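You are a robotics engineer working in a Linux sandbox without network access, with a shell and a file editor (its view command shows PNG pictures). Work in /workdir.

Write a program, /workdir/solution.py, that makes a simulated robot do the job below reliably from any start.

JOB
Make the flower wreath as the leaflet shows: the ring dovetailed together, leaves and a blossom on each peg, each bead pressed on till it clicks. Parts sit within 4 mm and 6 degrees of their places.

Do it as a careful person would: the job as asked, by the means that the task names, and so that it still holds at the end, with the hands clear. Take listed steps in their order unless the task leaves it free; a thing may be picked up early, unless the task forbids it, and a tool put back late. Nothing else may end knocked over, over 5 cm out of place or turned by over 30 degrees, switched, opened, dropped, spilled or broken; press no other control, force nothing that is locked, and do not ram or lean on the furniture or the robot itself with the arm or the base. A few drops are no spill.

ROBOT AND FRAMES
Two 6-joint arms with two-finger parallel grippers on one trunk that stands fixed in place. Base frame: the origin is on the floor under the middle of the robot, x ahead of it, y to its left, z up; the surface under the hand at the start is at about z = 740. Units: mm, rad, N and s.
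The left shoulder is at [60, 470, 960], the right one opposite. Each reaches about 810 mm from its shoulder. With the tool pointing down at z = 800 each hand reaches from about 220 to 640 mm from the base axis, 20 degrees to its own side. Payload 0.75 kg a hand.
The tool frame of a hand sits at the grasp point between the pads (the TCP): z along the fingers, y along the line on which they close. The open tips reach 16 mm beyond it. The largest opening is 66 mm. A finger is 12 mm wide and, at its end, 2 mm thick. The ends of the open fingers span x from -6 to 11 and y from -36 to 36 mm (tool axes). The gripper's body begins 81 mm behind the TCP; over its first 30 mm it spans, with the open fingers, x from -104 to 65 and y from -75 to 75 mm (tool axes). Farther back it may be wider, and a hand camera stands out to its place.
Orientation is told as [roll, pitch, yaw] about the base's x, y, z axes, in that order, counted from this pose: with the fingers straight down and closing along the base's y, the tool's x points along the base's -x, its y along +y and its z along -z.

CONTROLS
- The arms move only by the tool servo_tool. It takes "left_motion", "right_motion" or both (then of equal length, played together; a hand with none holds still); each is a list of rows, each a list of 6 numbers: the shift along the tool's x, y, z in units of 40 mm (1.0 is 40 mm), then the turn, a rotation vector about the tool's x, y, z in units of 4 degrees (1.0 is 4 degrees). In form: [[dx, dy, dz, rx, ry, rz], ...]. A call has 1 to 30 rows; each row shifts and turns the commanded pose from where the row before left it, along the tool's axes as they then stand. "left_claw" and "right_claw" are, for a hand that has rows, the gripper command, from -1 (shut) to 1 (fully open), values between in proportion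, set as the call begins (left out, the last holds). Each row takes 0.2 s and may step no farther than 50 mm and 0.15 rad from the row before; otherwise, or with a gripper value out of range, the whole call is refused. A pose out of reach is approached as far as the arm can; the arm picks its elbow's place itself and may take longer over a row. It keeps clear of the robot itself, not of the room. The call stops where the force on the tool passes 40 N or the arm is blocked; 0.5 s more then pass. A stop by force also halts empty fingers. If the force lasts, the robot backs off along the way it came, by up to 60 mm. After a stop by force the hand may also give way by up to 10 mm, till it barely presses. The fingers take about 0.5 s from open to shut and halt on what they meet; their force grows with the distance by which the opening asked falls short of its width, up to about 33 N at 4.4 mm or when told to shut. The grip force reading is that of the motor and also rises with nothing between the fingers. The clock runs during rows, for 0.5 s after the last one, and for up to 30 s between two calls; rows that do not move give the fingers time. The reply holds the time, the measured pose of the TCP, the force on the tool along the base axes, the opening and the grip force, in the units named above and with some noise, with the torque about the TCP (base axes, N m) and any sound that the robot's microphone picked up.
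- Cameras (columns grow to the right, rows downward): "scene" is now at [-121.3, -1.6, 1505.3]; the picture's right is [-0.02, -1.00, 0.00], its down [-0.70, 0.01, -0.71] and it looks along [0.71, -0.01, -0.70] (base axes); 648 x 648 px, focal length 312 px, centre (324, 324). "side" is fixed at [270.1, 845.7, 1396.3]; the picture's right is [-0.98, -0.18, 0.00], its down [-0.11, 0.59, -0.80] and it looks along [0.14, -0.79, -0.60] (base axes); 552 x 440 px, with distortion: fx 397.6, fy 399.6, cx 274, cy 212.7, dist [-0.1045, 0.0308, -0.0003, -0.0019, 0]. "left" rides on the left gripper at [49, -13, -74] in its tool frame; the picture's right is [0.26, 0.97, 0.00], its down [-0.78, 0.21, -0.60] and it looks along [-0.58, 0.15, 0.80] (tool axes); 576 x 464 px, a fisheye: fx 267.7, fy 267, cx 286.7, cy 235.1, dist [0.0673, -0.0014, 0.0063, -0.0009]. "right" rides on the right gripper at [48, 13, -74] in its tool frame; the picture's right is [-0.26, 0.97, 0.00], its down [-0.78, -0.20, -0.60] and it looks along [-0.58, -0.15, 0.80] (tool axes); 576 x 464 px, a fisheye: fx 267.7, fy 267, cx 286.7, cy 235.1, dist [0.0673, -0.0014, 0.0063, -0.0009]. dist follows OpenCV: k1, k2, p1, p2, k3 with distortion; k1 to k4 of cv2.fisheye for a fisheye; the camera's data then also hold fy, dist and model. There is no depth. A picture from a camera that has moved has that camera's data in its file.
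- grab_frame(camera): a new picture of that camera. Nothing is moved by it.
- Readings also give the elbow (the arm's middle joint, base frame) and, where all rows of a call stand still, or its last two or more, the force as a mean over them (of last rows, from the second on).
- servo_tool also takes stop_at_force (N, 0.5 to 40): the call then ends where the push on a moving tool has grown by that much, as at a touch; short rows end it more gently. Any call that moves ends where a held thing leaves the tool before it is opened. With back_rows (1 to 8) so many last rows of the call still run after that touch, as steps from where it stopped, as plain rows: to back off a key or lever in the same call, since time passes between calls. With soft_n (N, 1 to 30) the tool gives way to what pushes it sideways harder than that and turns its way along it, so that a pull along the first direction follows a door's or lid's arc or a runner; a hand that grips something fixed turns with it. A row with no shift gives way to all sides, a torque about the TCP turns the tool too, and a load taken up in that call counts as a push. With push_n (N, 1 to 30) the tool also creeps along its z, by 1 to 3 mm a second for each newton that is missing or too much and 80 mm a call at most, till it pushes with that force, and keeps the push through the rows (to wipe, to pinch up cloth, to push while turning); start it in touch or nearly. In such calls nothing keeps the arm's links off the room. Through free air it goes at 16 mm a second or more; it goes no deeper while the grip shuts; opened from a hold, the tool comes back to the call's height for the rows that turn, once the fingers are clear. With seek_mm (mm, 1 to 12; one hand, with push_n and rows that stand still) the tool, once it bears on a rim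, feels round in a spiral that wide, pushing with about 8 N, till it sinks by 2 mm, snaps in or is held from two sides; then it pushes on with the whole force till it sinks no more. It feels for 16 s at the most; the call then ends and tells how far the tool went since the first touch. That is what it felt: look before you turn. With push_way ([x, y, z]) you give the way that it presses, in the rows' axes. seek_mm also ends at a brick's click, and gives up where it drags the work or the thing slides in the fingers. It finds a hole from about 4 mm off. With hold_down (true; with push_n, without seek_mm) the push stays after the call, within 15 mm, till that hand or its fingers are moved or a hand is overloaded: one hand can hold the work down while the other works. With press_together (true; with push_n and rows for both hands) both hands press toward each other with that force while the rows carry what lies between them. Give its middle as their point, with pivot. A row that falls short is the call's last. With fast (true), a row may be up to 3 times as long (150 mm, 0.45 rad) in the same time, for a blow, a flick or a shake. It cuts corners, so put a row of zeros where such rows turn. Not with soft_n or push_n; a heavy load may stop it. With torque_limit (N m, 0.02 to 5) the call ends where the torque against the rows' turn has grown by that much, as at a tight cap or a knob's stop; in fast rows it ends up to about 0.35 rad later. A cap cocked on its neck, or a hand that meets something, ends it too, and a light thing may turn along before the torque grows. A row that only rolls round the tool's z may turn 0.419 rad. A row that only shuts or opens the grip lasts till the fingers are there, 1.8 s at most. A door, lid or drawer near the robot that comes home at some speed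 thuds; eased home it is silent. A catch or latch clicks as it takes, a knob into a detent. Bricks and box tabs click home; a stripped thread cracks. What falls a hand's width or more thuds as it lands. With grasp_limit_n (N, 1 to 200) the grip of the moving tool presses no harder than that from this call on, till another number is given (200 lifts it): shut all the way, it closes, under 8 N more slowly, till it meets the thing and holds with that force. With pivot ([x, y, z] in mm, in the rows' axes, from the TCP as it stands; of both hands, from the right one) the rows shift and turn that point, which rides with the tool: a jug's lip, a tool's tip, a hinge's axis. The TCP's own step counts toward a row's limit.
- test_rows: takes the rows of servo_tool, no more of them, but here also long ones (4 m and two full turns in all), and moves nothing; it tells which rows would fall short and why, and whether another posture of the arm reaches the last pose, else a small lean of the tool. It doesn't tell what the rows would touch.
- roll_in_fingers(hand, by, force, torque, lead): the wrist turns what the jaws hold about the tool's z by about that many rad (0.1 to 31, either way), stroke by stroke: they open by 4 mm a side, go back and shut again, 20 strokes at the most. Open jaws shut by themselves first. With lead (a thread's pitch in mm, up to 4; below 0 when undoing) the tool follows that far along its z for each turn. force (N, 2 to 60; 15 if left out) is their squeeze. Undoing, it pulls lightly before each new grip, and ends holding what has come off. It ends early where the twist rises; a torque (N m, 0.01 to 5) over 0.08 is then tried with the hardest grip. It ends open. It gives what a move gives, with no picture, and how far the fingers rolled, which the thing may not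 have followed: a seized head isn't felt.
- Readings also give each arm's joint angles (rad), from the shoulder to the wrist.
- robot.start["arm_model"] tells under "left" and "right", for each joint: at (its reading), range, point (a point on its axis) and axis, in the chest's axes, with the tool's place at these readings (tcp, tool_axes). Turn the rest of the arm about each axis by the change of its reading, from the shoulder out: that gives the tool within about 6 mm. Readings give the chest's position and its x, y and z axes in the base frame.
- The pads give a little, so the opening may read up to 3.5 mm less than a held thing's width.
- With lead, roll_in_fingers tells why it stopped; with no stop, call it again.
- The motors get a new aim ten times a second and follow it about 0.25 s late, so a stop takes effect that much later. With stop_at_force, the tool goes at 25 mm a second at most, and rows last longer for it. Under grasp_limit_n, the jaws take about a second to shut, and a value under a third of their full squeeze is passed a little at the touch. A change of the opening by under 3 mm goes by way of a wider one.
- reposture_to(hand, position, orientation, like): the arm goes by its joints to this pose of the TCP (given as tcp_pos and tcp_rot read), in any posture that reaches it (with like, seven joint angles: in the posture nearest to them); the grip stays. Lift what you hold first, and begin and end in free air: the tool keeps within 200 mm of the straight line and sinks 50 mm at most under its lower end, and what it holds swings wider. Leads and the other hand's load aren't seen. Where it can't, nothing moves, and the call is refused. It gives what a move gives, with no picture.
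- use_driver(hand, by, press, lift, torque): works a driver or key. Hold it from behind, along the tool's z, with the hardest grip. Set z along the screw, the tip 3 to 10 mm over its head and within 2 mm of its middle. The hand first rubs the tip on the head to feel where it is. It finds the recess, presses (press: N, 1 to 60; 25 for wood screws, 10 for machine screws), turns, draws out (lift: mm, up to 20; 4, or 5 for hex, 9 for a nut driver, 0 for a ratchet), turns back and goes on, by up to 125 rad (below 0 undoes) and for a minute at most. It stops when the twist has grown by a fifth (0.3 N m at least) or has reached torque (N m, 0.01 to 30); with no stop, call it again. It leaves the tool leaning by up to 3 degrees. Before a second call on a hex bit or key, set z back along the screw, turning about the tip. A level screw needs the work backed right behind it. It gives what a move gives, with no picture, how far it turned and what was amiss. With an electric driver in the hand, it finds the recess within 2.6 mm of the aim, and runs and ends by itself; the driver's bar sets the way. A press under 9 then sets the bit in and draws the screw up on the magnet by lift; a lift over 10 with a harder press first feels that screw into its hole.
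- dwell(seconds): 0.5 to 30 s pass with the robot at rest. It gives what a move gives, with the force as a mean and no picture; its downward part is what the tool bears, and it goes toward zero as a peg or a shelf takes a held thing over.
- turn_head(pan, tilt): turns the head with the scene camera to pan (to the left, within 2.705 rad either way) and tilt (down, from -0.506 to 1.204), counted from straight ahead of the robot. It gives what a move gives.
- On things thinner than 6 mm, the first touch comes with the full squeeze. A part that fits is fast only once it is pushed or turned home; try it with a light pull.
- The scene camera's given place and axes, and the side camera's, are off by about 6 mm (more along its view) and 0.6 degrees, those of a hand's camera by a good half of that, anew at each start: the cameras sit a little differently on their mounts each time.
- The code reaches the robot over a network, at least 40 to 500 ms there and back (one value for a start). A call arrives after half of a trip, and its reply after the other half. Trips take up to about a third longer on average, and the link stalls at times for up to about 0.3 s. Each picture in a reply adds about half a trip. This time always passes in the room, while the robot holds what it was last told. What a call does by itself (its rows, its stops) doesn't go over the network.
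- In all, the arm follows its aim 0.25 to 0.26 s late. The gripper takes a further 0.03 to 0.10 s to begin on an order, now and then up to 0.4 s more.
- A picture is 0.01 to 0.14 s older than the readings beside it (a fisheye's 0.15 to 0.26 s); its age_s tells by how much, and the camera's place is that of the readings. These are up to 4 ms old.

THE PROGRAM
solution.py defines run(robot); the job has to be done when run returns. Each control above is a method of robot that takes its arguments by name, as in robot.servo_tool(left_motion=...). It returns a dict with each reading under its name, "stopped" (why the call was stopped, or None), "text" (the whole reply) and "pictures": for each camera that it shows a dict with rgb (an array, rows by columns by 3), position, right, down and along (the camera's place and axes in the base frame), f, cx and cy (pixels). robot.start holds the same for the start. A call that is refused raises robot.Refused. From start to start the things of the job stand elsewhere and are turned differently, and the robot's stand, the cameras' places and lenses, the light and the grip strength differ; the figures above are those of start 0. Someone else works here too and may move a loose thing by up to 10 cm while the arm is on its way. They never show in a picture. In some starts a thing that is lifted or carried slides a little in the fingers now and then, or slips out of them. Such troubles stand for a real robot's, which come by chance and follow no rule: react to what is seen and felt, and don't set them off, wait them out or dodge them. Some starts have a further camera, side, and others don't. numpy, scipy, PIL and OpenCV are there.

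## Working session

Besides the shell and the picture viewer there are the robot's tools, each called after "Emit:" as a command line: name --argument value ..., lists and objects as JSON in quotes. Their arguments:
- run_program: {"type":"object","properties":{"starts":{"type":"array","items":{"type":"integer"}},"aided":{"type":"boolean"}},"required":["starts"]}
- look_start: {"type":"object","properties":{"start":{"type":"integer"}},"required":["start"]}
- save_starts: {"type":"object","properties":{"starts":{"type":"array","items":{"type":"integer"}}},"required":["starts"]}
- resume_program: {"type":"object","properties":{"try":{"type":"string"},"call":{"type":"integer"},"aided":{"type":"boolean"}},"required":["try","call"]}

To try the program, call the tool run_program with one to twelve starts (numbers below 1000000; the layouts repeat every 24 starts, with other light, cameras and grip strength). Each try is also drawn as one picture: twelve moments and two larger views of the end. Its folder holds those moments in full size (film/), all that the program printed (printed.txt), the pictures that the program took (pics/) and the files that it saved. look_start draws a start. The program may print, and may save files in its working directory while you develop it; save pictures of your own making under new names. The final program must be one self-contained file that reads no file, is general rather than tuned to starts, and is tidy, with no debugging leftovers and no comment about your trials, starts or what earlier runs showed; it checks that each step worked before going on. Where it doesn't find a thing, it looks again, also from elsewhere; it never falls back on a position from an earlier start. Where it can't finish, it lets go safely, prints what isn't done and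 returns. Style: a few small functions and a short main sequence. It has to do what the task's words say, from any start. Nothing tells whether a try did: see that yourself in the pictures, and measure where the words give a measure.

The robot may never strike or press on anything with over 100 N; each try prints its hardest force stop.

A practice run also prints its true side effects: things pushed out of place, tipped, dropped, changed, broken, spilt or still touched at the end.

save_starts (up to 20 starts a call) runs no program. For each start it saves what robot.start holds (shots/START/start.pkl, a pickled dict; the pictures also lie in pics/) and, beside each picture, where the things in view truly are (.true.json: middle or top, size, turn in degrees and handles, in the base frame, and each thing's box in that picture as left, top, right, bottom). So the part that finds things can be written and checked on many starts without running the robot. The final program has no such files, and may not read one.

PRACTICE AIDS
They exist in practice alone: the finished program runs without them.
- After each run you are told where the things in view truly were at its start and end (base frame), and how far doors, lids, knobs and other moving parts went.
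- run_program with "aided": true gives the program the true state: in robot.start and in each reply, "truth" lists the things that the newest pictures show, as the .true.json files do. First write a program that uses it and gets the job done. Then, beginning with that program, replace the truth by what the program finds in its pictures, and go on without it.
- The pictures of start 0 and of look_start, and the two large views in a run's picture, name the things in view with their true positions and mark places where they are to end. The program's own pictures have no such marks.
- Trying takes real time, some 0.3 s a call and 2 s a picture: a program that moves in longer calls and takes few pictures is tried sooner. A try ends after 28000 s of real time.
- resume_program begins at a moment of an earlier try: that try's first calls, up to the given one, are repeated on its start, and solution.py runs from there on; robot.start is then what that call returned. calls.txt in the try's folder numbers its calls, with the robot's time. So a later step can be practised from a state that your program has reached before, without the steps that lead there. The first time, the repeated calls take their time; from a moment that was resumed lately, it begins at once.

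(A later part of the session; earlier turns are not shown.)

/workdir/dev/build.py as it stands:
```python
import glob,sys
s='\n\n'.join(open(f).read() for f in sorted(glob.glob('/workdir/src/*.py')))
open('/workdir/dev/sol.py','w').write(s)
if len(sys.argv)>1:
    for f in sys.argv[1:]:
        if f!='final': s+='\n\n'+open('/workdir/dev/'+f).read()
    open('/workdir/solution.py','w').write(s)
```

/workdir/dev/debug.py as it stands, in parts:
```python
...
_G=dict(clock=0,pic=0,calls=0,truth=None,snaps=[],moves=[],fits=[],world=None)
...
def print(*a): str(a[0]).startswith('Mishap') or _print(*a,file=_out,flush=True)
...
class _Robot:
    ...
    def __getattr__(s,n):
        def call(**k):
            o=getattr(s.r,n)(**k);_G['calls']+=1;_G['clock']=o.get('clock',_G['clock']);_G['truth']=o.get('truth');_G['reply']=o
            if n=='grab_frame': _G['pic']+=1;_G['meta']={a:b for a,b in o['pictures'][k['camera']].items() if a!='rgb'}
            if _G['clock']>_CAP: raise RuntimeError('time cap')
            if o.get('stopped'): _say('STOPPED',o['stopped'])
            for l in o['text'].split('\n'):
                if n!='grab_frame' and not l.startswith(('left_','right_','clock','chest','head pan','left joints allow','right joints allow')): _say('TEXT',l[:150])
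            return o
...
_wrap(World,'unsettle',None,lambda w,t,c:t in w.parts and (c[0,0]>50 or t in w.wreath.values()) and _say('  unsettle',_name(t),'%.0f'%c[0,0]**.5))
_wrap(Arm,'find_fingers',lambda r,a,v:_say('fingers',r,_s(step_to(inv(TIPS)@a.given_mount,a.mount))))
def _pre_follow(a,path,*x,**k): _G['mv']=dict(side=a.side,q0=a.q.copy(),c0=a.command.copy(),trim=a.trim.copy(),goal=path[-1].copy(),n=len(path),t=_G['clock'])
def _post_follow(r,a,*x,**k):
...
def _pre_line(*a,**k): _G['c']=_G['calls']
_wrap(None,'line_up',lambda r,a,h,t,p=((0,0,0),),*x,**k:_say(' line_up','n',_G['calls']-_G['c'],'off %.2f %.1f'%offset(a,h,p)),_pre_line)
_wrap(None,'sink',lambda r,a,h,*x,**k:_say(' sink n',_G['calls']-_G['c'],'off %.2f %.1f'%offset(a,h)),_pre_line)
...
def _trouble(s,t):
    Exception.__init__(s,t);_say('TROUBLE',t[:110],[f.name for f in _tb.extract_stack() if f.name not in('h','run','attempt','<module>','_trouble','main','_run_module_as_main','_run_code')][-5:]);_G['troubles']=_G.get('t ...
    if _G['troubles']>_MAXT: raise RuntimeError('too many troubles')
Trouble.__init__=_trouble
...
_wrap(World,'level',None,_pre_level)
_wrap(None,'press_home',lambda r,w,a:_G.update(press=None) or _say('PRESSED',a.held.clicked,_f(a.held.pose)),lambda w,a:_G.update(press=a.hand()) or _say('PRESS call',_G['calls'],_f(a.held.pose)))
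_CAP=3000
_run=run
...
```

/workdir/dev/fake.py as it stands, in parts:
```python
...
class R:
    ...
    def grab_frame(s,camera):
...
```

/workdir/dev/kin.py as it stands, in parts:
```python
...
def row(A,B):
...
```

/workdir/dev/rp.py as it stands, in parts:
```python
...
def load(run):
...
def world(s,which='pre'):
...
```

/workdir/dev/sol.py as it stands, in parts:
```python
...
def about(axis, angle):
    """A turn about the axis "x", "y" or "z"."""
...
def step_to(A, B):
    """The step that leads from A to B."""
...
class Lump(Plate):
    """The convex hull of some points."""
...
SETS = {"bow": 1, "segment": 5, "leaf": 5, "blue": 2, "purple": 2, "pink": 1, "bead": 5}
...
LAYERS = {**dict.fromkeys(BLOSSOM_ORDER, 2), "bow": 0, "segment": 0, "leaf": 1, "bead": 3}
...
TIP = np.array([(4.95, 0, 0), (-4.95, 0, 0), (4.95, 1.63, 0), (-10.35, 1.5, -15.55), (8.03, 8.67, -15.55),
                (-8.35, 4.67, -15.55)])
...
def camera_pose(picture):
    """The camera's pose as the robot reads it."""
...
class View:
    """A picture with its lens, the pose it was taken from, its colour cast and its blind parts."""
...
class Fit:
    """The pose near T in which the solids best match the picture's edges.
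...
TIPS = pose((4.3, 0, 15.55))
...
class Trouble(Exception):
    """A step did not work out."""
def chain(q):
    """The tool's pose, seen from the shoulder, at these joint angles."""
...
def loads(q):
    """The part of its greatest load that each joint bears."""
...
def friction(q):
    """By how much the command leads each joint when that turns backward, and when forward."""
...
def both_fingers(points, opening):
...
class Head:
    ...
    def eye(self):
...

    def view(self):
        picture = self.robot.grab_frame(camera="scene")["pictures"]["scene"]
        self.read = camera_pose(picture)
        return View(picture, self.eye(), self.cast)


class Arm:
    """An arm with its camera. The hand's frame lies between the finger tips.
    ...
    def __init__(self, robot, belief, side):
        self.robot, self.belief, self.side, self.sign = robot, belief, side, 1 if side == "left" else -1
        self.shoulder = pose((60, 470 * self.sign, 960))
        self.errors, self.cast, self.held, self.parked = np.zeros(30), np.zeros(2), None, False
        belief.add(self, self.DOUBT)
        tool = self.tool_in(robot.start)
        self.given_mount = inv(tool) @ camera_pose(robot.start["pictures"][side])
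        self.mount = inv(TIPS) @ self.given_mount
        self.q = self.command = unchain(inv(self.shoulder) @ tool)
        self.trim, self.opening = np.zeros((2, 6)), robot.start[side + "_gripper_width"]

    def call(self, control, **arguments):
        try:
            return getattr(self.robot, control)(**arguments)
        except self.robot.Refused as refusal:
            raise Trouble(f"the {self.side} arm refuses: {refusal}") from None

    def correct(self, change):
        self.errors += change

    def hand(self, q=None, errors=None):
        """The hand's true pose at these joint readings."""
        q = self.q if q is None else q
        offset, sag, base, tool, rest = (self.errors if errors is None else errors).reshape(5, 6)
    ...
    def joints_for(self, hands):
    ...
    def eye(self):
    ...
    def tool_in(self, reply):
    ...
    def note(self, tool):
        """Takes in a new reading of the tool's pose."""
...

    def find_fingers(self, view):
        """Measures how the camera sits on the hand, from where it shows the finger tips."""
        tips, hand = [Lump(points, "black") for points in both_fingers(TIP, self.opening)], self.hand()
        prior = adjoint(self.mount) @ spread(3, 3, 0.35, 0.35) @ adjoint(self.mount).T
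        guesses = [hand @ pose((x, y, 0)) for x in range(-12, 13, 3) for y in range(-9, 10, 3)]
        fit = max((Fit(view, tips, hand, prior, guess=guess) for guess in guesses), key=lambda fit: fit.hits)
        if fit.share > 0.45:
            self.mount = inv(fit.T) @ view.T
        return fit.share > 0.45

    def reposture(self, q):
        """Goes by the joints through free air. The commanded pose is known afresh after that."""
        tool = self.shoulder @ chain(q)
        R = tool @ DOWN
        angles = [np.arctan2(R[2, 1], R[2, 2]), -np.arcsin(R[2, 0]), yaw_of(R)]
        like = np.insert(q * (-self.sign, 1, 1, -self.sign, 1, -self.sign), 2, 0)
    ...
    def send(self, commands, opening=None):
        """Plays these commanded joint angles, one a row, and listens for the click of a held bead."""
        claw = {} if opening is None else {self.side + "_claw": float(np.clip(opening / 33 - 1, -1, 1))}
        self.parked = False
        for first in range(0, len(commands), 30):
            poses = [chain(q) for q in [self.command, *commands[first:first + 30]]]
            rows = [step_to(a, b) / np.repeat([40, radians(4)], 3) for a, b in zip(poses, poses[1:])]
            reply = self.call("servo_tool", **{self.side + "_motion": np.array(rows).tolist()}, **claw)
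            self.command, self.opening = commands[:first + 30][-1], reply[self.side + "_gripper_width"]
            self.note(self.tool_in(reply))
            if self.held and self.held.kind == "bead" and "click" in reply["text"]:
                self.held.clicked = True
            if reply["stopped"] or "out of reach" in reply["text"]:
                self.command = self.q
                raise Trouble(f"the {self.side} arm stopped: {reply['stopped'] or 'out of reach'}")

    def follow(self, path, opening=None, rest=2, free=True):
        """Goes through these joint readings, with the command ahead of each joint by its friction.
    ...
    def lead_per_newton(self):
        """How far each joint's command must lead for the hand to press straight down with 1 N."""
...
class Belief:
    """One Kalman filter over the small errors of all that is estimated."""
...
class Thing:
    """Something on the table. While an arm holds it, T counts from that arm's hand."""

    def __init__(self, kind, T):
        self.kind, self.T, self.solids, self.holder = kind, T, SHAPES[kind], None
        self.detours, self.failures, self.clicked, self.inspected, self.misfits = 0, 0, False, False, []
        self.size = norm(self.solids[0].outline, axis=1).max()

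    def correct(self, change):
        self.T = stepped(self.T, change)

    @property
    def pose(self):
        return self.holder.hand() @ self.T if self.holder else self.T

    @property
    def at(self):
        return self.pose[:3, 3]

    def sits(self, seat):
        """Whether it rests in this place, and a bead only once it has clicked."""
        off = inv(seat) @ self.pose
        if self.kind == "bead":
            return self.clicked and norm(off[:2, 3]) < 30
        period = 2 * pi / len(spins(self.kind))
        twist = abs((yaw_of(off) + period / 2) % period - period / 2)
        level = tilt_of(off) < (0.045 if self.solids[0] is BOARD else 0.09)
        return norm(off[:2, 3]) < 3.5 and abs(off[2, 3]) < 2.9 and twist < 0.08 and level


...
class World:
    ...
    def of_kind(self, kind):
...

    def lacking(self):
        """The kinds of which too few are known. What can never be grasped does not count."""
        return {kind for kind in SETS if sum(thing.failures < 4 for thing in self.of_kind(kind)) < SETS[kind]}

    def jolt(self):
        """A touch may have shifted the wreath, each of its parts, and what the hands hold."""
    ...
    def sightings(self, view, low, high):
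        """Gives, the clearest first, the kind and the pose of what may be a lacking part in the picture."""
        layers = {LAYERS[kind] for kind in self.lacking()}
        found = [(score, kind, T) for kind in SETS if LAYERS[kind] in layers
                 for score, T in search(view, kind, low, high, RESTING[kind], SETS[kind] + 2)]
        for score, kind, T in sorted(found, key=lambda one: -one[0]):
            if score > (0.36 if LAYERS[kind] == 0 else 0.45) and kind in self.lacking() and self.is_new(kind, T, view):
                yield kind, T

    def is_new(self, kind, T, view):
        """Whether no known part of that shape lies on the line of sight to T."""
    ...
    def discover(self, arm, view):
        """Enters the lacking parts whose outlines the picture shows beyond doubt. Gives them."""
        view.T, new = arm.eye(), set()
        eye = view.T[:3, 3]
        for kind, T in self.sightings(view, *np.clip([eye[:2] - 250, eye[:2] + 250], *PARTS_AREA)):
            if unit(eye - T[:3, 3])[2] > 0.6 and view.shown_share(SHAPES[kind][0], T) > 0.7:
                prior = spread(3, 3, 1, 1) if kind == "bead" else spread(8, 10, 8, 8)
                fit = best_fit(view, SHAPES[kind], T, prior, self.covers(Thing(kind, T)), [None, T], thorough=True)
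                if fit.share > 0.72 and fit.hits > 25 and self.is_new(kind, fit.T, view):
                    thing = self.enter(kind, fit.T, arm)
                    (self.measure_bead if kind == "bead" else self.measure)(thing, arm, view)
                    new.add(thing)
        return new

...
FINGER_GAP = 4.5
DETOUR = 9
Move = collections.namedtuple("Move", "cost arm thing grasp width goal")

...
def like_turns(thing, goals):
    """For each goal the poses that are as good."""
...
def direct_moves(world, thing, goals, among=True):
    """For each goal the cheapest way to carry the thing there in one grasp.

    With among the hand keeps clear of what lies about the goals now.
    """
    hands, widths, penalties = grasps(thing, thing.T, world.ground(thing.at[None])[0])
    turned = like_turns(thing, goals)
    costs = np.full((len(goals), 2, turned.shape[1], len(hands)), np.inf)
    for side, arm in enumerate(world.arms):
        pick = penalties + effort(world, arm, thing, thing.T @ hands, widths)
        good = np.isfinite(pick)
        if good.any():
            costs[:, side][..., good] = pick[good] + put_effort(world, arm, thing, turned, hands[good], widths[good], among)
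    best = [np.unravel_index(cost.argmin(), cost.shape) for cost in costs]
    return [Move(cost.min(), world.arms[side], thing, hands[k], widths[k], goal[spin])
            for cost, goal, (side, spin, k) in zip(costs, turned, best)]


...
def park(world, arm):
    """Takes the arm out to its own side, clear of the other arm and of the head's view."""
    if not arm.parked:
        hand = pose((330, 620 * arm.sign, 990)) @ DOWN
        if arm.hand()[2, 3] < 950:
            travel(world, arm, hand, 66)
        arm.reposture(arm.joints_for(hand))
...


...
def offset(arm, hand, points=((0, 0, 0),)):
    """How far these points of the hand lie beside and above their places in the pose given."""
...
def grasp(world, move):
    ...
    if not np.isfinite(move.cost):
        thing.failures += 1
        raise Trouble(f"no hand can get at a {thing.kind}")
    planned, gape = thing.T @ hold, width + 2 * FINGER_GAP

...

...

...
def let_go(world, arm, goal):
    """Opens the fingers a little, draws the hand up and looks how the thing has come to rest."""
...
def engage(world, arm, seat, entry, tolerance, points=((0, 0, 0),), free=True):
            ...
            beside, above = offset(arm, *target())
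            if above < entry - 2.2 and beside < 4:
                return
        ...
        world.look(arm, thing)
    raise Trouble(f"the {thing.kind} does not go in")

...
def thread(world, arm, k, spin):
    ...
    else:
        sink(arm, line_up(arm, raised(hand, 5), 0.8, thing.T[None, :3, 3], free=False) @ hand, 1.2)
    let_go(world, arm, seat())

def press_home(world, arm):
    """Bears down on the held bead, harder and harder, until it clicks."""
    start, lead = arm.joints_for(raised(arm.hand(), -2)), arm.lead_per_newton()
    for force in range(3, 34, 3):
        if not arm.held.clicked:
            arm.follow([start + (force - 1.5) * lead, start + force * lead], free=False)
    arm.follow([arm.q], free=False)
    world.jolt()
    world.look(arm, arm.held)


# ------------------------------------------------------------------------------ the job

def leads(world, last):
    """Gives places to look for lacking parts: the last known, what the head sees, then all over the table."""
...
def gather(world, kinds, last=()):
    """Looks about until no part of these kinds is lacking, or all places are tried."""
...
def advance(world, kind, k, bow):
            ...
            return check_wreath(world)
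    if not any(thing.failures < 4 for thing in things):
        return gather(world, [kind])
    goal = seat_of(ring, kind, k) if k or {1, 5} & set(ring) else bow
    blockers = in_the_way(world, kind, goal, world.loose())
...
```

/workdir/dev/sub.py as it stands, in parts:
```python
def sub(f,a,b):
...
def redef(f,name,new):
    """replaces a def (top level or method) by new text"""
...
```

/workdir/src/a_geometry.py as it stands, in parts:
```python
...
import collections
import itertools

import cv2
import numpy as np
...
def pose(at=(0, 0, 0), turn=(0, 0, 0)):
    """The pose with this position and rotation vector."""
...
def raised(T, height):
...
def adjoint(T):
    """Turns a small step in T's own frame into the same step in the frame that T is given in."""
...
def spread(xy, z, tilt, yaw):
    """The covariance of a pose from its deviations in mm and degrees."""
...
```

```bash
cd /workdir; cat > dev/t1.py <<'E'
from rp import *
E=[]
for n in range(24):
    s=pickle.load(open('/workdir/shots/%d/start.pkl'%n,'rb'))
    class R: start=s
    for side in('left','right'):
        a=Arm(R,Belief(),side);j=np.array(s[side+'_joint angles']);q=np.delete(j,2)*(-a.sign,1,1,-a.sign,1,-a.sign)
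        F=a.shoulder@chain(q);tool=a.tool_in(s);cam=camera_pose(s['pictures'][side])
        m=np.array([48.56,-12.87*a.sign,-74.0])
        M=inv(F)@cam
        if n==0: print(M, s['pictures'][side]['position'],s[side+'_tcp_pos'],s[side+'_tcp_rot'],j); 
        if n==0: globals()['M0'+side]=M
        E.append(np.r_[tool[:3,3]-F[:3,3],cam[:3,3]-F[:3,:3]@m-F[:3,3],np.degrees(step_to(F,tool)[3:]),np.degrees(step_to(globals()['M0'+side],M)[3:])])
E=np.array(E)
for e in (E[::2],E[1::2]): print(e.mean(0));print(e.std(0))
print(s['arm_model']['left']['tcp'],s['left_tcp_pos'],s['arm_model']['left'].keys())
E
python3 dev/t1.py
```

```text
[[  0.26  -0.77  -0.58  49.72]
 [  0.97   0.21   0.15 -13.2 ]
 [  0.    -0.6    0.8  -73.29]
 [  0.     0.     0.     1.  ]] [ 280.3  115.9 1095.8] [329.3, 129.6, 1022.5] [0.01, 0.009, -0.002] [0.9  0.27 0.   1.34 0.   1.55 0.9 ]
[[ -0.26  -0.77  -0.58  48.31]
 [  0.97  -0.21  -0.15  12.12]
 [ -0.    -0.6    0.8  -73.71]
 [  0.     0.     0.     1.  ]] [ 213.  -113.4 1147.7] [261.4, -126.0, 1074.3] [-0.009, 0.004, 0.0] [1.04 0.14 0.   1.34 0.   1.67 1.04]
[ 0.1  -0.03 -0.01 -0.31 -0.02 -1.15  0.01 -0.04 -0.04  0.    0.07  0.12]
[0.26 0.28 0.3  0.89 0.98 0.41 0.06 0.06 0.05 0.06 0.06 0.08]
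[ 0.1   0.04  0.07  0.04 -0.22 -0.56 -0.01 -0.06  0.04  0.03 -0.05  0.01]
[0.24 0.2  0.28 0.72 0.67 0.31 0.06 0.05 0.06 0.06 0.05 0.07]
[270.2, 105.9, 101.8] [270.3, 105.8, 1061.9] dict_keys(['at', 'range', 'point', 'axis', 'slides', 'tcp', 'tool_axes'])
```

```bash
cd /workdir && cat > dev/t_fric.py <<'E'
from rp import *
np.set_printoptions(precision=1)
D=[]
for i,d in enumerate(sorted(glob.glob('/workdir/runs/%03d_start*'%int(sys.argv[1])))):
    M=pickle.load(open(d+'/log.pkl','rb'))['moves']
    for a,b in zip(M,M[1:]):
        if a['side']==b['side'] and norm(a['c']-b['c0'])==0 and b['n']<=4:
            nxt=[m for m in M if m['t']>b['t'] and m['side']==b['side']]
            free=bool(nxt) and abs(nxt[0]['trim']-b['trim']).max()>0
            D.append((i*2+(b['side']=='right'),free,b['q']-a['q'],b['c']-b['q'],b['q'],b['n']))
g=np.array([d[0] for d in D]);free=np.array([d[1] for d in D]);dq=np.array([d[2] for d in D])*1e3;lead=np.array([d[3] for d in D])*1e3;q=np.array([d[4] for d in D]);L=loads(q)
print(len(D),free.sum())
for j in range(6):
    for s in(-1,1):
      out=[]
      for lo,hi in((3,10),(10,30),(30,1e3)):
        k=free&(s*dq[:,j]>lo)&(s*dq[:,j]<=hi)
        out.append('n%d %.1f+-%.1f'%(k.sum(),np.median(lead[k,j]),lead[k,j].std()))
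      k=free&(s*dq[:,j]>4)
      A=np.c_[np.ones(k.sum()),L[k,j]];x=np.linalg.lstsq(A,lead[k,j],rcond=None)[0];r=lead[k,j]-A@x
      gm={u:r[g[k]==u].mean() for u in set(g[k]) if (g[k]==u).sum()>5};w=np.array([r[i]-gm[u] for i,u in enumerate(g[k]) if u in gm])
      print('j%d'%(j+1),s,*out,'| fit',x,'load',np.percentile(L[k,j],[5,95]).round(2).tolist(),'between %.1f within %.1f'%(np.std(list(gm.values())),w.std()),'L %.1f R %.1f'%(np.mean([v for u,v in gm.items() if u%2==0]),np.mean([v for u,v in gm.items() if u%2])))
E
python3 dev/t_fric.py 19
```

```text
1483 948
j1 -1 n77 -1.6+-2.0 n7 -2.2+-2.2 n5 -2.5+-2.1 | fit [-1.6  0. ] load [0.0, 0.0] between 0.7 within 2.6 L 0.2 R nan
j1 1 n69 2.5+-2.2 n15 3.5+-1.5 n1 4.0+-0.0 | fit [3.1 0. ] load [0.0, 0.0] between 1.3 within 1.7 L -0.4 R -0.3
j2 -1 n50 -47.7+-24.2 n16 -53.4+-10.2 n141 -48.2+-6.1 | fit [-17.9 -34. ] load [0.72, 0.95] between 3.9 within 11.4 L -0.5 R -2.9
j2 1 n196 -6.1+-8.1 n106 -5.3+-8.0 n104 -4.8+-4.2 | fit [  9.7 -16.8] load [0.68, 0.95] between 2.6 within 6.0 L 0.1 R -1.7
j3 -1 n187 -11.8+-7.6 n103 -9.3+-8.5 n11 -18.0+-5.9 | fit [-17.    6.6] load [0.76, 0.94] between 2.9 within 6.8 L 0.1 R 1.8
j3 1 n164 0.4+-9.3 n93 -2.4+-9.0 n24 -2.2+-7.4 | fit [ 4.9 -6.3] load [0.73, 0.94] between 4.1 within 7.5 L -0.4 R -1.0
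j4 -1 n175 -1.3+-4.9 n99 -0.0+-5.1 n29 -5.6+-5.6 | fit [-1.1  4.3] load [-0.33, 0.44] between 1.3 within 4.8 L 0.3 R -0.7
j4 1 n154 1.1+-3.8 n92 0.7+-4.7 n26 0.7+-4.7 | fit [0.6 5.9] load [-0.32, 0.43] between 1.1 within 3.9 L 0.0 R 0.8
j5 -1 n175 -2.8+-5.7 n118 -1.0+-5.1 n112 -3.6+-5.4 | fit [-2.1 -2.7] load [-0.5, 0.4] between 1.7 within 5.1 L 0.0 R -1.8
j5 1 n101 1.8+-5.3 n53 1.2+-5.7 n152 3.1+-5.1 | fit [ 3.  -6.2] load [-0.3, 0.43] between 1.4 within 4.6 L 0.1 R -0.6
j6 -1 n164 -0.9+-4.9 n108 -0.1+-5.4 n52 -1.3+-5.0 | fit [-1.1  0. ] load [0.0, 0.0] between 1.3 within 5.0 L -0.0 R -1.1
j6 1 n180 2.3+-4.8 n102 1.2+-4.7 n67 4.3+-4.8 | fit [2.5 0. ] load [0.0, 0.0] between 1.5 within 4.7 L 0.2 R -0.1
numpy/_core/fromnumeric.py:3860: RuntimeWarning: Mean of empty slice.
  return _methods._mean(a, axis=axis, dtype=dtype,
numpy/_core/_methods.py:144: RuntimeWarning: invalid value encountered in scalar divide
  ret = ret.dtype.type(ret / rcount)
```

```bash
cd /workdir && cat > dev/t_fric.py <<'E'
from rp import *
np.set_printoptions(precision=1)
def P(q): return (chain(q)@TIPS)[:3,3]
D=[]
for i,d in enumerate(sorted(glob.glob('/workdir/runs/%03d_start*'%int(sys.argv[1])))):
    M=pickle.load(open(d+'/log.pkl','rb'))['moves']
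    for a,b in zip(M,M[1:]):
        if a['side']==b['side'] and norm(a['c']-b['c0'])==0 and b['n']<=4 and norm(a['q']-b['q0'])==0:
            nxt=[m for m in M if m['t']>b['t'] and m['side']==b['side']]
            free=bool(nxt) and abs(nxt[0]['trim']-b['trim']).max()>0
            R=about('z',-b['q'][0])[:3,:3]
            D.append((i*2+(b['side']=='right'),free,b['goal']-b['q0'],b['c']-b['q'],b['q'],R@(P(b['goal'])-P(b['q0'])),R@(P(b['q'])-P(b['goal'])),b['q']-b['goal'],b['trim']))
g,free,dq,lead,q,want,miss,mq,trim=[np.array(c) for c in zip(*D)];dq*=1e3;lead*=1e3;L=loads(q)
print(len(D),free.sum())
for j in range(6):
    for s in(-1,1):
      k=free&(s*dq[:,j]>(4,6,10,8,8,8)[j])
      if k.sum()<9: continue
      r=lead[k,j]-np.array([friction(x)[(s+1)//2,j] for x in q[k]])*1e3
      gm={u:r[g[k]==u].mean() for u in set(g[k]) if (g[k]==u).sum()>3};w=np.array([r[i]-gm[u] for i,u in enumerate(g[k]) if u in gm])
      print('j%d'%(j+1),s,'n',k.sum(),'lead %.1f, less model %.1f, trim %.1f, miss %.1f+-%.1f'%(lead[k,j].mean(),r.mean(),1e3*trim[k,(s+1)//2,j].mean(),1e3*mq[k,j].mean(),1e3*mq[k,j].std()),'between %.1f within %.1f'%(np.std(list(gm.values())),w.std()) if gm else '')
for name,k in (('down>3',free&(want[:,2]<-3)),('down 1..3',free&(want[:,2]<-1)&(want[:,2]>-3)),('level',free&(abs(want[:,2])<1)),('up',free&(want[:,2]>1)&(want[:,2]<10)),('sink ok',~free&(want[:,2]<-4)&(miss[:,2]<1.5))):
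  for nm,kk in (('j3<1.1',q[:,2]<1.1),('j3>1.1',q[:,2]>1.1)):
    print(name,nm,(k&kk).sum(),miss[k&kk].mean(0),miss[k&kk].std(0))
E
python3 dev/t_fric.py 19
```

```text
996 569
j1 -1 n 17 lead -12.0, less model -9.1, trim -2.3, miss 6.8+-3.0 between 0.0 within 4.3
j1 1 n 20 lead 8.4, less model 5.5, trim 2.0, miss -3.5+-3.5 between 3.0 within 4.0
j2 -1 n 75 lead -50.0, less model -0.1, trim 1.7, miss 3.0+-4.2 between 5.2 within 3.3
j2 1 n 126 lead 0.7, less model 10.0, trim 7.8, miss -2.1+-3.8 between 6.9 within 9.1
j3 -1 n 46 lead -18.0, less model -8.0, trim -4.3, miss 4.0+-7.6 between 8.5 within 8.2
j3 1 n 58 lead 8.5, less model 6.5, trim 1.2, miss -5.2+-6.4 between 8.1 within 6.4
j4 -1 n 27 lead -3.0, less model -0.2, trim 0.3, miss 0.9+-4.1 between 5.5 within 4.7
j4 1 n 43 lead 6.2, less model 4.4, trim 1.3, miss -3.2+-8.8 between 5.9 within 7.2
j5 -1 n 74 lead -5.1, less model -1.4, trim -0.3, miss 1.2+-5.3 between 3.5 within 5.0
j5 1 n 69 lead 3.8, less model 0.1, trim -0.3, miss -0.7+-5.3 between 2.0 within 5.9
j6 -1 n 43 lead -4.5, less model -1.1, trim 0.5, miss 1.6+-4.5 between 1.8 within 3.8
j6 1 n 46 lead 6.0, less model 2.6, trim 1.1, miss -1.7+-6.4 between 3.8 within 7.1
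down>3 j3<1.1 18 [-0.   0.1  0.2] [0.7 0.7 0.7]
down>3 j3>1.1 119 [1.6 0.1 2.3] [2.3 2.3 3.2]
down 1..3 j3<1.1 51 [ 0.1  0.  -0.1] [1.  0.7 1.5]
down 1..3 j3>1.1 95 [ 0.8 -0.1  0.8] [1.1 0.8 1.2]
level j3<1.1 126 [-0.1  0.  -0.4] [1.  0.7 1. ]
level j3>1.1 69 [-0.1 -0.  -0.3] [0.9 0.5 0.9]
up j3<1.1 33 [-0.8  0.1 -1.8] [0.9 0.6 1.8]
up j3>1.1 10 [-0.8 -0.  -1.8] [0.8 0.4 1.6]
sink ok j3<1.1 17 [-0.  -0.1 -0.1] [0.9 0.4 0.9]
sink ok j3>1.1 70 [ 0.2 -0.   0.3] [0.9 0.5 0.8]
```

```bash
cd /workdir && grep -h -B3 -A12 "PRESS call" runs/019_start4/log.txt runs/019_start23/log.txt | grep -v "stops so far\|look#" | cut -c1-120 | head -50; sed -n '/^SEATS/,/^def/p;/^SETS/p;/^LAYERS/p;/^PLACES/,+1p;/^RESTING/,+1p;/^PEG_TOP/p' src/b_parts.py; grep -n "click" dev/fake.py; sed -n '/^class View/,/def pixels/p' src/c_vision.py
```

```text
 437  ENGAGED
 439 TEXT heard: snap
 439  sink n 1 off 1.24 1.1
 439 PRESS call 243 (441.6 54.6 771.1 y-118.8 t0.0)
 441   press [-0.4  0.2 -0.7] [0.  0.1 0.1] F [0.5, 1.7, 6.4] w 15.8
 442   press [-0.6  0.3 -0.9] [0.1 0.1 0.2] F [1.5, -1.1, 10.2] w 15.8
 444   press [-0.9  0.5 -0.9] [ 0.2 -0.   0.5] F [3.4, -3.7, 13.4] w 15.8
 445   press [-0.7  0.7 -1.1] [0.2 0.1 0.3] F [6.5, -8.6, 14.7] w 15.8
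 447   press [-1.   0.9 -1.1] [0.4 0.1 0.3] F [5.3, -6.7, 19.2] w 15.8
 448   press [-1.5  1.4 -1.5] [0.3 0.  0.4] F [6.4, -6.8, 22.8] w 15.8
 450   press [-1.8  1.7 -1.5] [ 0.5 -0.1  0.5] F [5.8, -6.8, 23.3] w 15.8
 451   press [-2.4  1.9 -1.6] [ 0.6 -0.2  0.6] F [5.2, -7.0, 23.8] w 15.8
 453   press [-3.1  2.4 -2.5] [ 0.6 -0.3  0.4] F [9.0, -13.1, 25.2] w 15.8
 454   press [-3.8  3.1 -2.9] [ 0.9 -0.4  0.4] F [8.5, -10.4, 24.7] w 15.8
 456   press [-4.9  3.9 -4.2] [ 0.9 -0.5  0.5] F [8.2, -11.3, 28.5] w 15.8
 457   press [-4.7  4.6 -3.3] [ 1.1 -0.6  0.6] F [1.0, 1.2, 0.5] w 15.8
--
 538    rel [-0.7 0.3 6.2|0.0 0.4 0.0] j3 0.95
 538  ENGAGED
 540  sink n 1 off 0.98 0.4
 540 PRESS call 257 (531.5 -29.5 770.4 y-179.8 t0.4)
 542 TEXT heard: snap
 542   press [-0.7  0.4 -1.4] [-0.1 -0.1  0.3] F [0.3, -1.9, 8.2] w 15.6
 544   press [-0.7  0.5 -1.6] [-0.1 -0.2  0.2] F [2.9, -3.8, 11.1] w 15.6
 545   press [-0.8  0.8 -1.6] [-0.1 -0.1  0.5] F [8.5, -9.2, 13.1] w 15.6
 547   press [-1.6  2.2 -2.5] [-0.4 -0.7  0.1] F [5.4, -4.9, 15.4] w 15.6
 549   press [-2.1  2.7 -2.8] [-0.4 -0.8 -0.1] F [7.8, -5.6, 18.4] w 15.5
 551   press [-3.2  3.9 -2.9] [-0.6 -1.1 -0.1] F [5.9, -5.8, 21.5] w 15.5
 552   press [-3.6  4.7 -3.1] [-0.7 -1.4 -0.2] F [6.6, -6.3, 24.1] w 15.5
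 554   press [-4.   5.2 -3.2] [-0.9 -1.5 -0.1] F [7.8, -8.0, 28.1] w 15.5
 556   press [-4.6  5.6 -3.2] [-1.2 -1.6 -0.2] F [7.1, -7.8, 30.5] w 15.5
 558   press [-4.9  6.1 -3.6] [-1.3 -1.8 -0.2] F [12.7, -11.8, 32.8] w 15.5
 559 STOPPED stopped in row 3 (left hand): the force on the tool passed its limit at 43 N (the readings are from after t
SETS = {"bow": 1, "segment": 5, "leaf": 5, "blue": 2, "purple": 2, "pink": 1, "bead": 5}
RESTING = {**dict.fromkeys(SETS, TABLE + 20), "mat": TABLE, "tray": TABLE, "bow": MAT, "segment": TABLE + 5,
           "bead": TABLE + 10}
SEATS = {**dict.fromkeys(BLOSSOM_ORDER, pose((0, 0, 14))), "bow": pose(), "segment": pose(),
         "leaf": pose((0, 0, 10), pi / 2 * UP), "bead": pose((0, 0, 27))}
PLACES = {**dict.fromkeys(SETS, (1, 2, 3, 4, 5)), "bow": (0,), "blue": (1, 5), "purple": (2, 4), "pink": (3,)}
PLACES = {**dict.fromkeys(SETS, (1, 2, 3, 4, 5)), "bow": (0,), "blue": (1, 5), "purple": (2, 4), "pink": (3,)}
PARTS_AREA, BOARDS_AREA = np.array([((250, -720), (800, 800)), ((380, -520), (580, 560))])
PARTS_AREA, BOARDS_AREA = np.array([((250, -720), (800, 800)), ((380, -520), (580, 560))])
LAYERS = {**dict.fromkeys(BLOSSOM_ORDER, 2), "bow": 0, "segment": 0, "leaf": 1, "bead": 3}
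LAYERS = {**dict.fromkeys(BLOSSOM_ORDER, 2), "bow": 0, "segment": 0, "leaf": 1, "bead": 3}
BEAD_LIES = np.array([pose(), about("y", pi)] + [about("z", k * pi / 15) @ about("y", tilt)
                                                 for k in range(30) for tilt in radians([82, 115, 148])])
SYMMETRY = {"leaf": 2, "blue": 5, "purple": 5, "pink": 5}

# One finger, from the middle of its tip's inner edge: x toward the camera, y outward, z ahead.
TIP = np.array([(4.95, 0, 0), (-4.95, 0, 0), (4.95, 1.63, 0), (-10.35, 1.5, -15.55), (8.03, 8.67, -15.55),
                (-8.35, 4.67, -15.55)])
FINGER = np.array([(5, 0, 0), (-5, 0, 0), (5, 1.7, 0), (-5, 1.7, 0), (16, 5, -55), (16, 27, -55), (-29, 7, -72),
                   (-29, 30, -72), (16, 7, -75), (16, 30, -75)])
KNUCKLE = np.array([(x, y, z) for x, z in ((17, -55), (23, -61), (25, -68), (21, -75), (-20, -100))
                    for y in (6, 28)])


def round_ring(angle):
10:        d=dict(stopped=None,text='clock'+' click'*(G['_G'].get('press') is not None),clock=s.t)
class View:
    """A picture with its lens, the pose it was taken from, its colour cast and its blind parts."""

    def __init__(self, picture, T, cast):
        self.rgb, self.T, self.cast = np.float32(picture["rgb"]), T, cast
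        self.focal = np.array([picture["f"], picture.get("fy", picture["f"])])
        self.centre = np.array([picture["cx"], picture["cy"]])
        self.fisheye = picture.get("model") == "fisheye"
        self.bend = np.r_[1, picture.get("dist", [])[:4 if self.fisheye else 2]][::-1]
        self.blind = cv2.dilate(np.uint8(cv2.blur(self.rgb.max(2), (5, 5)) < 5), np.ones((15, 15)))

    def pixels(self, points, T=None):
```

```bash
cd /workdir && cp -r src tmp/src20 && cat > dev/e1.py <<'E'
from sub import *
sub('f','DETOUR = 9\n','DETOUR = 9.0\n')
sub('d','''        self.given_mount = inv(tool) @ camera_pose(robot.start["pictures"][side])
        self.mount = inv(TIPS) @ self.given_mount
''','''        self.mount = self.given_mount = inv(tool @ TIPS) @ camera_pose(picture)
''')
sub('d','''        tool = self.tool_in(robot.start)
''','''        tool, picture = self.tool_in(robot.start), robot.start["pictures"][side]
''')
sub('d','''        self.trim, self.opening = np.zeros((2, 6)), robot.start[side + "_gripper_width"]
''','''        self.trim, self.opening, self.mounts = np.zeros((2, 6)), robot.start[side + "_gripper_width"], []
        self.find_fingers(View(picture, self.eye(), self.cast))
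''')
redef('d','call','''
    def call(self, control, **arguments):
        """Calls a control of the robot, and listens for a held bead snapping on or popping off."""
        try:
            reply = getattr(self.robot, control)(**arguments)
        except self.robot.Refused as refusal:
            raise Trouble(f"the {self.side} arm refuses: {refusal}") from None
        for sound in re.findall("snap|click|pop", reply["text"].partition("heard:")[2]):
            if self.held and self.held.kind == "bead":
                self.held.clicked = sound != "pop"
        return reply
''')
redef('d','view','''
    def view(self):
        return View(self.call("grab_frame", camera=self.side)["pictures"][self.side], self.eye(), self.cast)
''')
redef('d','find_fingers','''
    def find_fingers(self, view):
        """Measures how the camera sits on the hand, from the finger tips. Two pictures have to agree."""
        tips, hand = [Lump(points, "black") for points in both_fingers(TIP, self.opening)], view.T @ inv(self.given_mount)
        prior = adjoint(self.mount) @ spread(3, 3, 0.35, 0.35) @ adjoint(self.mount).T
        guesses = [hand @ pose((x, y, 0)) for x in range(-12, 13, 3) for y in range(-9, 10, 3)]
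        fit = max((Fit(view, tips, hand, prior, guess=guess) for guess in guesses), key=lambda fit: fit.hits)
        if fit.share < 0.45:
            return False
        mount = inv(fit.T) @ view.T
        agreed = any(norm(step_to(mount, other)[:3]) < 0.7 for other in self.mounts)
        self.mounts.append(mount)
        self.mount = mount if agreed else self.mount
        return agreed
''')
sub('d','''"""Plays these commanded joint angles, one a row, and listens for the click of a held bead."""''','''"""Plays these commanded joint angles, one a row."""''')
sub('d','''            if self.held and self.held.kind == "bead" and "click" in reply["text"]:
                self.held.clicked = True
''','')
sub('a','import itertools\n','import itertools\nimport re\n')
sub('e','''                if fit.share > 0.72 and fit.hits > 25 and self.is_new(kind, fit.T, view):''','''                if fit.share > (0.45 if kind == "bead" else 0.72) and fit.hits > 20 and self.is_new(kind, fit.T, view):''')
sub('e','''            if score > (0.36 if LAYERS[kind] == 0 else 0.45) and''','''            if score > (0.36, 0.45, 0.45, 0.55)[LAYERS[kind]] and''')
redef('e','lacking','''
    def lacking(self):
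        """The kinds of which too few are known."""
        return {kind for kind in SETS if sum(not thing.doubtful for thing in self.of_kind(kind)) < SETS[kind]}
''')
sub('e','''    def sits(self, seat):''','''    @property
    def doubtful(self):
        """What looks like a bead but can never be grasped may be none."""
        return self.kind == "bead" and self.failures > 3 and not self.clicked

    def sits(self, seat):''')
sub('h','''    if not any(thing.failures < 4 for thing in things):
        return gather(world, [kind])
''','''    if all(thing.doubtful for thing in things):
        gather(world, [kind])
        for thing in things:
            thing.failures -= 2 * (kind in world.lacking())
        return
''')
sub('f','''    turned = like_turns(thing, goals)
    costs = np.full(''','''    penalties += min(thing.failures, 3) * np.random.default_rng(thing.failures).uniform(-1, 1, len(hands))
    turned = like_turns(thing, goals)
    costs = np.full(''')
sub('f','''    With among the hand keeps clear of what lies about the goals now.
''','''    With among the hand keeps clear of what lies about the goals now. Each failure varies the choice.
''')
sub('g','''    raise Trouble(f"the {thing.kind} does not go in")''','''    thing.failures += 1
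    raise Trouble(f"the {thing.kind} does not go in")''')
sub('g','''            if above < entry - 2.2 and beside < 4:''','''            if thing.clicked or above < entry - 2.2 and beside < 4:''')
sub('g','''free=False) @ hand, 1.2)''','''free=False) @ raised(hand, 1), 1.2)''')
redef('g','press_home','''
def press_home(world, arm):
    """Bears down on the held bead, harder and harder, until it clicks."""
    start, lead = arm.joints_for(raised(arm.hand(), -2)), arm.lead_per_newton()
    for force in range(3, 22, 3):
        arm.follow([start + (force - 1.5) * lead, start + force * lead], free=False)
        if arm.held.clicked:
            break
    arm.follow([arm.q], free=False)
    world.jolt()
    if not arm.held.clicked:
        arm.held.failures += 1
        raise Trouble("the bead does not click")
''')
sub('h','''        if not arm.parked:
''','''        if arm.held and arm.held.clicked:
            let_go(world, arm, arm.held.pose)
        if not arm.parked:
''')
sub('dev/fake.py',"' click'","'\\nheard: snap'")
sub('dev/debug.py',"step_to(inv(TIPS)@a.given_mount,a.mount)","step_to(a.given_mount,(a.mounts or [a.mount])[-1])")
sub('dev/debug.py',"'right joints allow')","'right joints allow','stops so far')")
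sub('dev/debug.py',"_G['eng']=None\n    if _G['troubles']","_G['eng']=_G['press']=None\n    if _G['troubles']")
sub('dev/debug.py',"'off %.2f %.1f'%offset(a,h,p))","'off %.2f %.1f'%offset(a,h,p),r[:2,3])")
sub('dev/debug.py',"if n!='grab_frame' and not l.startswith","if (n!='grab_frame' or 'heard' in l) and not l.startswith")
sub('dev/debug.py',"n=len(path),t=","n=len(path),free=k.get('free',True),by=[f.name for f in _tb.extract_stack() if f.name not in('h','glide','_pre_follow')][-2:],t=")
E
python3 dev/e1.py; grep -h "stops so far" runs/019_start23/log.txt | head -2; sed -n 1,25p src/a_geometry.py; python3 dev/build.py debug.py && timeout 500 python3 dev/fake.py 1; tail -5 log.txt; grep -c . log.txt; grep fingers log.txt
```

```text
 559 TEXT stops so far: 1, the hardest at 43 N
 562 TEXT stops so far: 1, the hardest at 43 N
"""Makes the flower wreath.

The head camera finds the parts. The hand cameras then follow their edges, and one Kalman
filter keeps the poses of all parts together with the errors of the arms' readings.
Lengths are in mm and angles in rad; a pose is a 4 x 4 matrix.
"""
import collections
import itertools

import cv2
import numpy as np
from numpy import pi, radians
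from numpy.linalg import inv, norm, solve
from scipy.optimize import linear_sum_assignment

UP = np.array([0.0, 0.0, 1.0])


# ---------------------------------------------------------------------------- geometry

def pose(at=(0, 0, 0), turn=(0, 0, 0)):
    """The pose with this position and rotation vector."""
    T = np.eye(4)
    T[:3, :3] = cv2.Rodrigues(np.array(turn, float))[0]
    T[:3, 3] = at
    for sound in re.findall("snap|click|pop", reply["text"].partition("heard:")[2]):
                 ^^
NameError: name 're' is not defined. Did you forget to import 're'?

   1 END calls 1 pics 0 cpu 1
21
   0 fingers True [1.8 -11.9 5.0|-0.0 0.0 -0.3]
   0 fingers True [-0.2 -9.1 3.0|-0.1 0.1 -0.0]Traceback (most recent call last):
  File "/workdir/dev/e1.py", line 26, in <module>
    redef('d','view','''
    ~~~~~^^^^^^^^^^^^^^^
        def view(self):
        ^^^^^^^^^^^^^^^
            return View(self.call("grab_frame", camera=self.side)["pictures"][self.side], self.eye(), self.cast)
            ^^^^^^^^^^^^^^^^^^^^^^^^^^^^^^^^^^^^^^^^^^^^^^^^^^^^^^^^^^^^^^^^^^^^^^^^^^^^^^^^^^^^^^^^^^^^^^^^^^^^
    ''')
    ^^^^
  File "/workdir/dev/sub.py", line 9, in redef
    n=[x for x in ast.walk(ast.parse('\n'.join(L))) if isinstance(x,(ast.FunctionDef,ast.ClassDef)) and x.name==name];assert len(n)==1,(name,len(n))
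                                                                                                                             ^^^^^^^^^
AssertionError: ('view', 2)
```

```bash
cd /workdir && cp tmp/src20/*.py src/ && python3 - <<'E'
s=open('dev/e1.py').read()
a=s.index("redef('d','view'");b=s.index("redef('d','find_fingers'")
s=s[:a]+'''sub('d',"""        picture = self.robot.grab_frame(camera=self.side)["pictures"][self.side]
        self.note(camera_pose(picture) @ inv(self.given_mount))
        return View(picture, self.eye(), self.cast)
""","""        return View(self.call("grab_frame", camera=self.side)["pictures"][self.side], self.eye(), self.cast)
""")
'''+s[b:]
open('dev/e1.py','w').write(s)
E
python3 dev/e1.py; python3 dev/build.py debug.py && timeout 500 python3 dev/fake.py 1; tail -5 log.txt; grep -c . log.txt; grep fingers log.txt
```

```text
1225   press [-3.5  2.7 -9.3] [-0.5 -1.  -0.2] F [0, 0, 0] w 14
1225 PRESSED True (522.2 18.1 760.9 y-20.0 t1.1)
1227  grip 25.0 -> 25.0
1230 PUT be2 (522.2 18.1 760.9 y-20.0 t1.1) 5[-4.0 1.3 -9.1|0.3 1.0 -0.1]
1240 END calls 834 pics 199 cpu 16
441
   0 fingers False [0.7 0.6 -5.0|-0.0 0.0 -0.3]
   0 fingers False [0.9 3.5 -7.0|-0.1 0.1 -0.0]
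```

```bash
cd /workdir && cat > dev/t1.py <<'E'
from rp import *
for n in (0,1,2,3,4,5,7,10,13,19,20,23):
    s=pickle.load(open('/workdir/shots/%d/start.pkl'%n,'rb'));log=load('19_%d'%n)
    class R: start=s
    out=[]
    for side in('left','right'):
        a=Arm(R,Belief(),side);r=[]
        for sn in [x for x in log['snaps'] if x['cam']==side][:3]:
            v=View(dict(sn['meta'],rgb=cv2.imread(sn['file'])[...,::-1]),a.eye(),a.cast)
            r.append(a.find_fingers(v))
            if r[-1]: break
        out.append('%s %s %s'%(r,len(a.mounts),[round(float(norm(step_to(a.mount,m)[:3])),1) for m in a.mounts]))
    print(n,*out)
E
python3 dev/t1.py
```

```text
0 [True] 2 [0.2, 0.0] [True] 2 [0.2, 0.0]
1 [True] 2 [0.2, 0.0] [True] 2 [0.3, 0.0]
2 [True] 2 [0.2, 0.0] [True] 2 [0.2, 0.0]
3 [True] 2 [0.1, 0.0] [True] 2 [0.1, 0.0]
4 [True] 2 [0.2, 0.0] [True] 2 [0.3, 0.0]
5 [False, True] 3 [0.2, 7.6, 0.0] [True] 2 [0.1, 0.0]
7 [True] 2 [0.1, 0.0] [True] 2 [0.1, 0.0]
10 [True] 2 [0.5, 0.0] [True] 2 [0.2, 0.0]
13 [True] 2 [0.1, 0.0] [True] 2 [0.1, 0.0]
19 [True] 2 [0.2, 0.0] [True] 2 [0.4, 0.0]
20 [True] 2 [0.1, 0.0] [True] 2 [0.1, 0.0]
23 [True] 2 [0.2, 0.0] [True] 2 [0.1, 0.0]
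```

```bash
cd /workdir && sed -i 's/^_CAP=3000/_CAP=1800/;s/^_MAXT=6/_MAXT=8/' dev/debug.py && python3 dev/build.py debug.py
```

```text
(no output)
```

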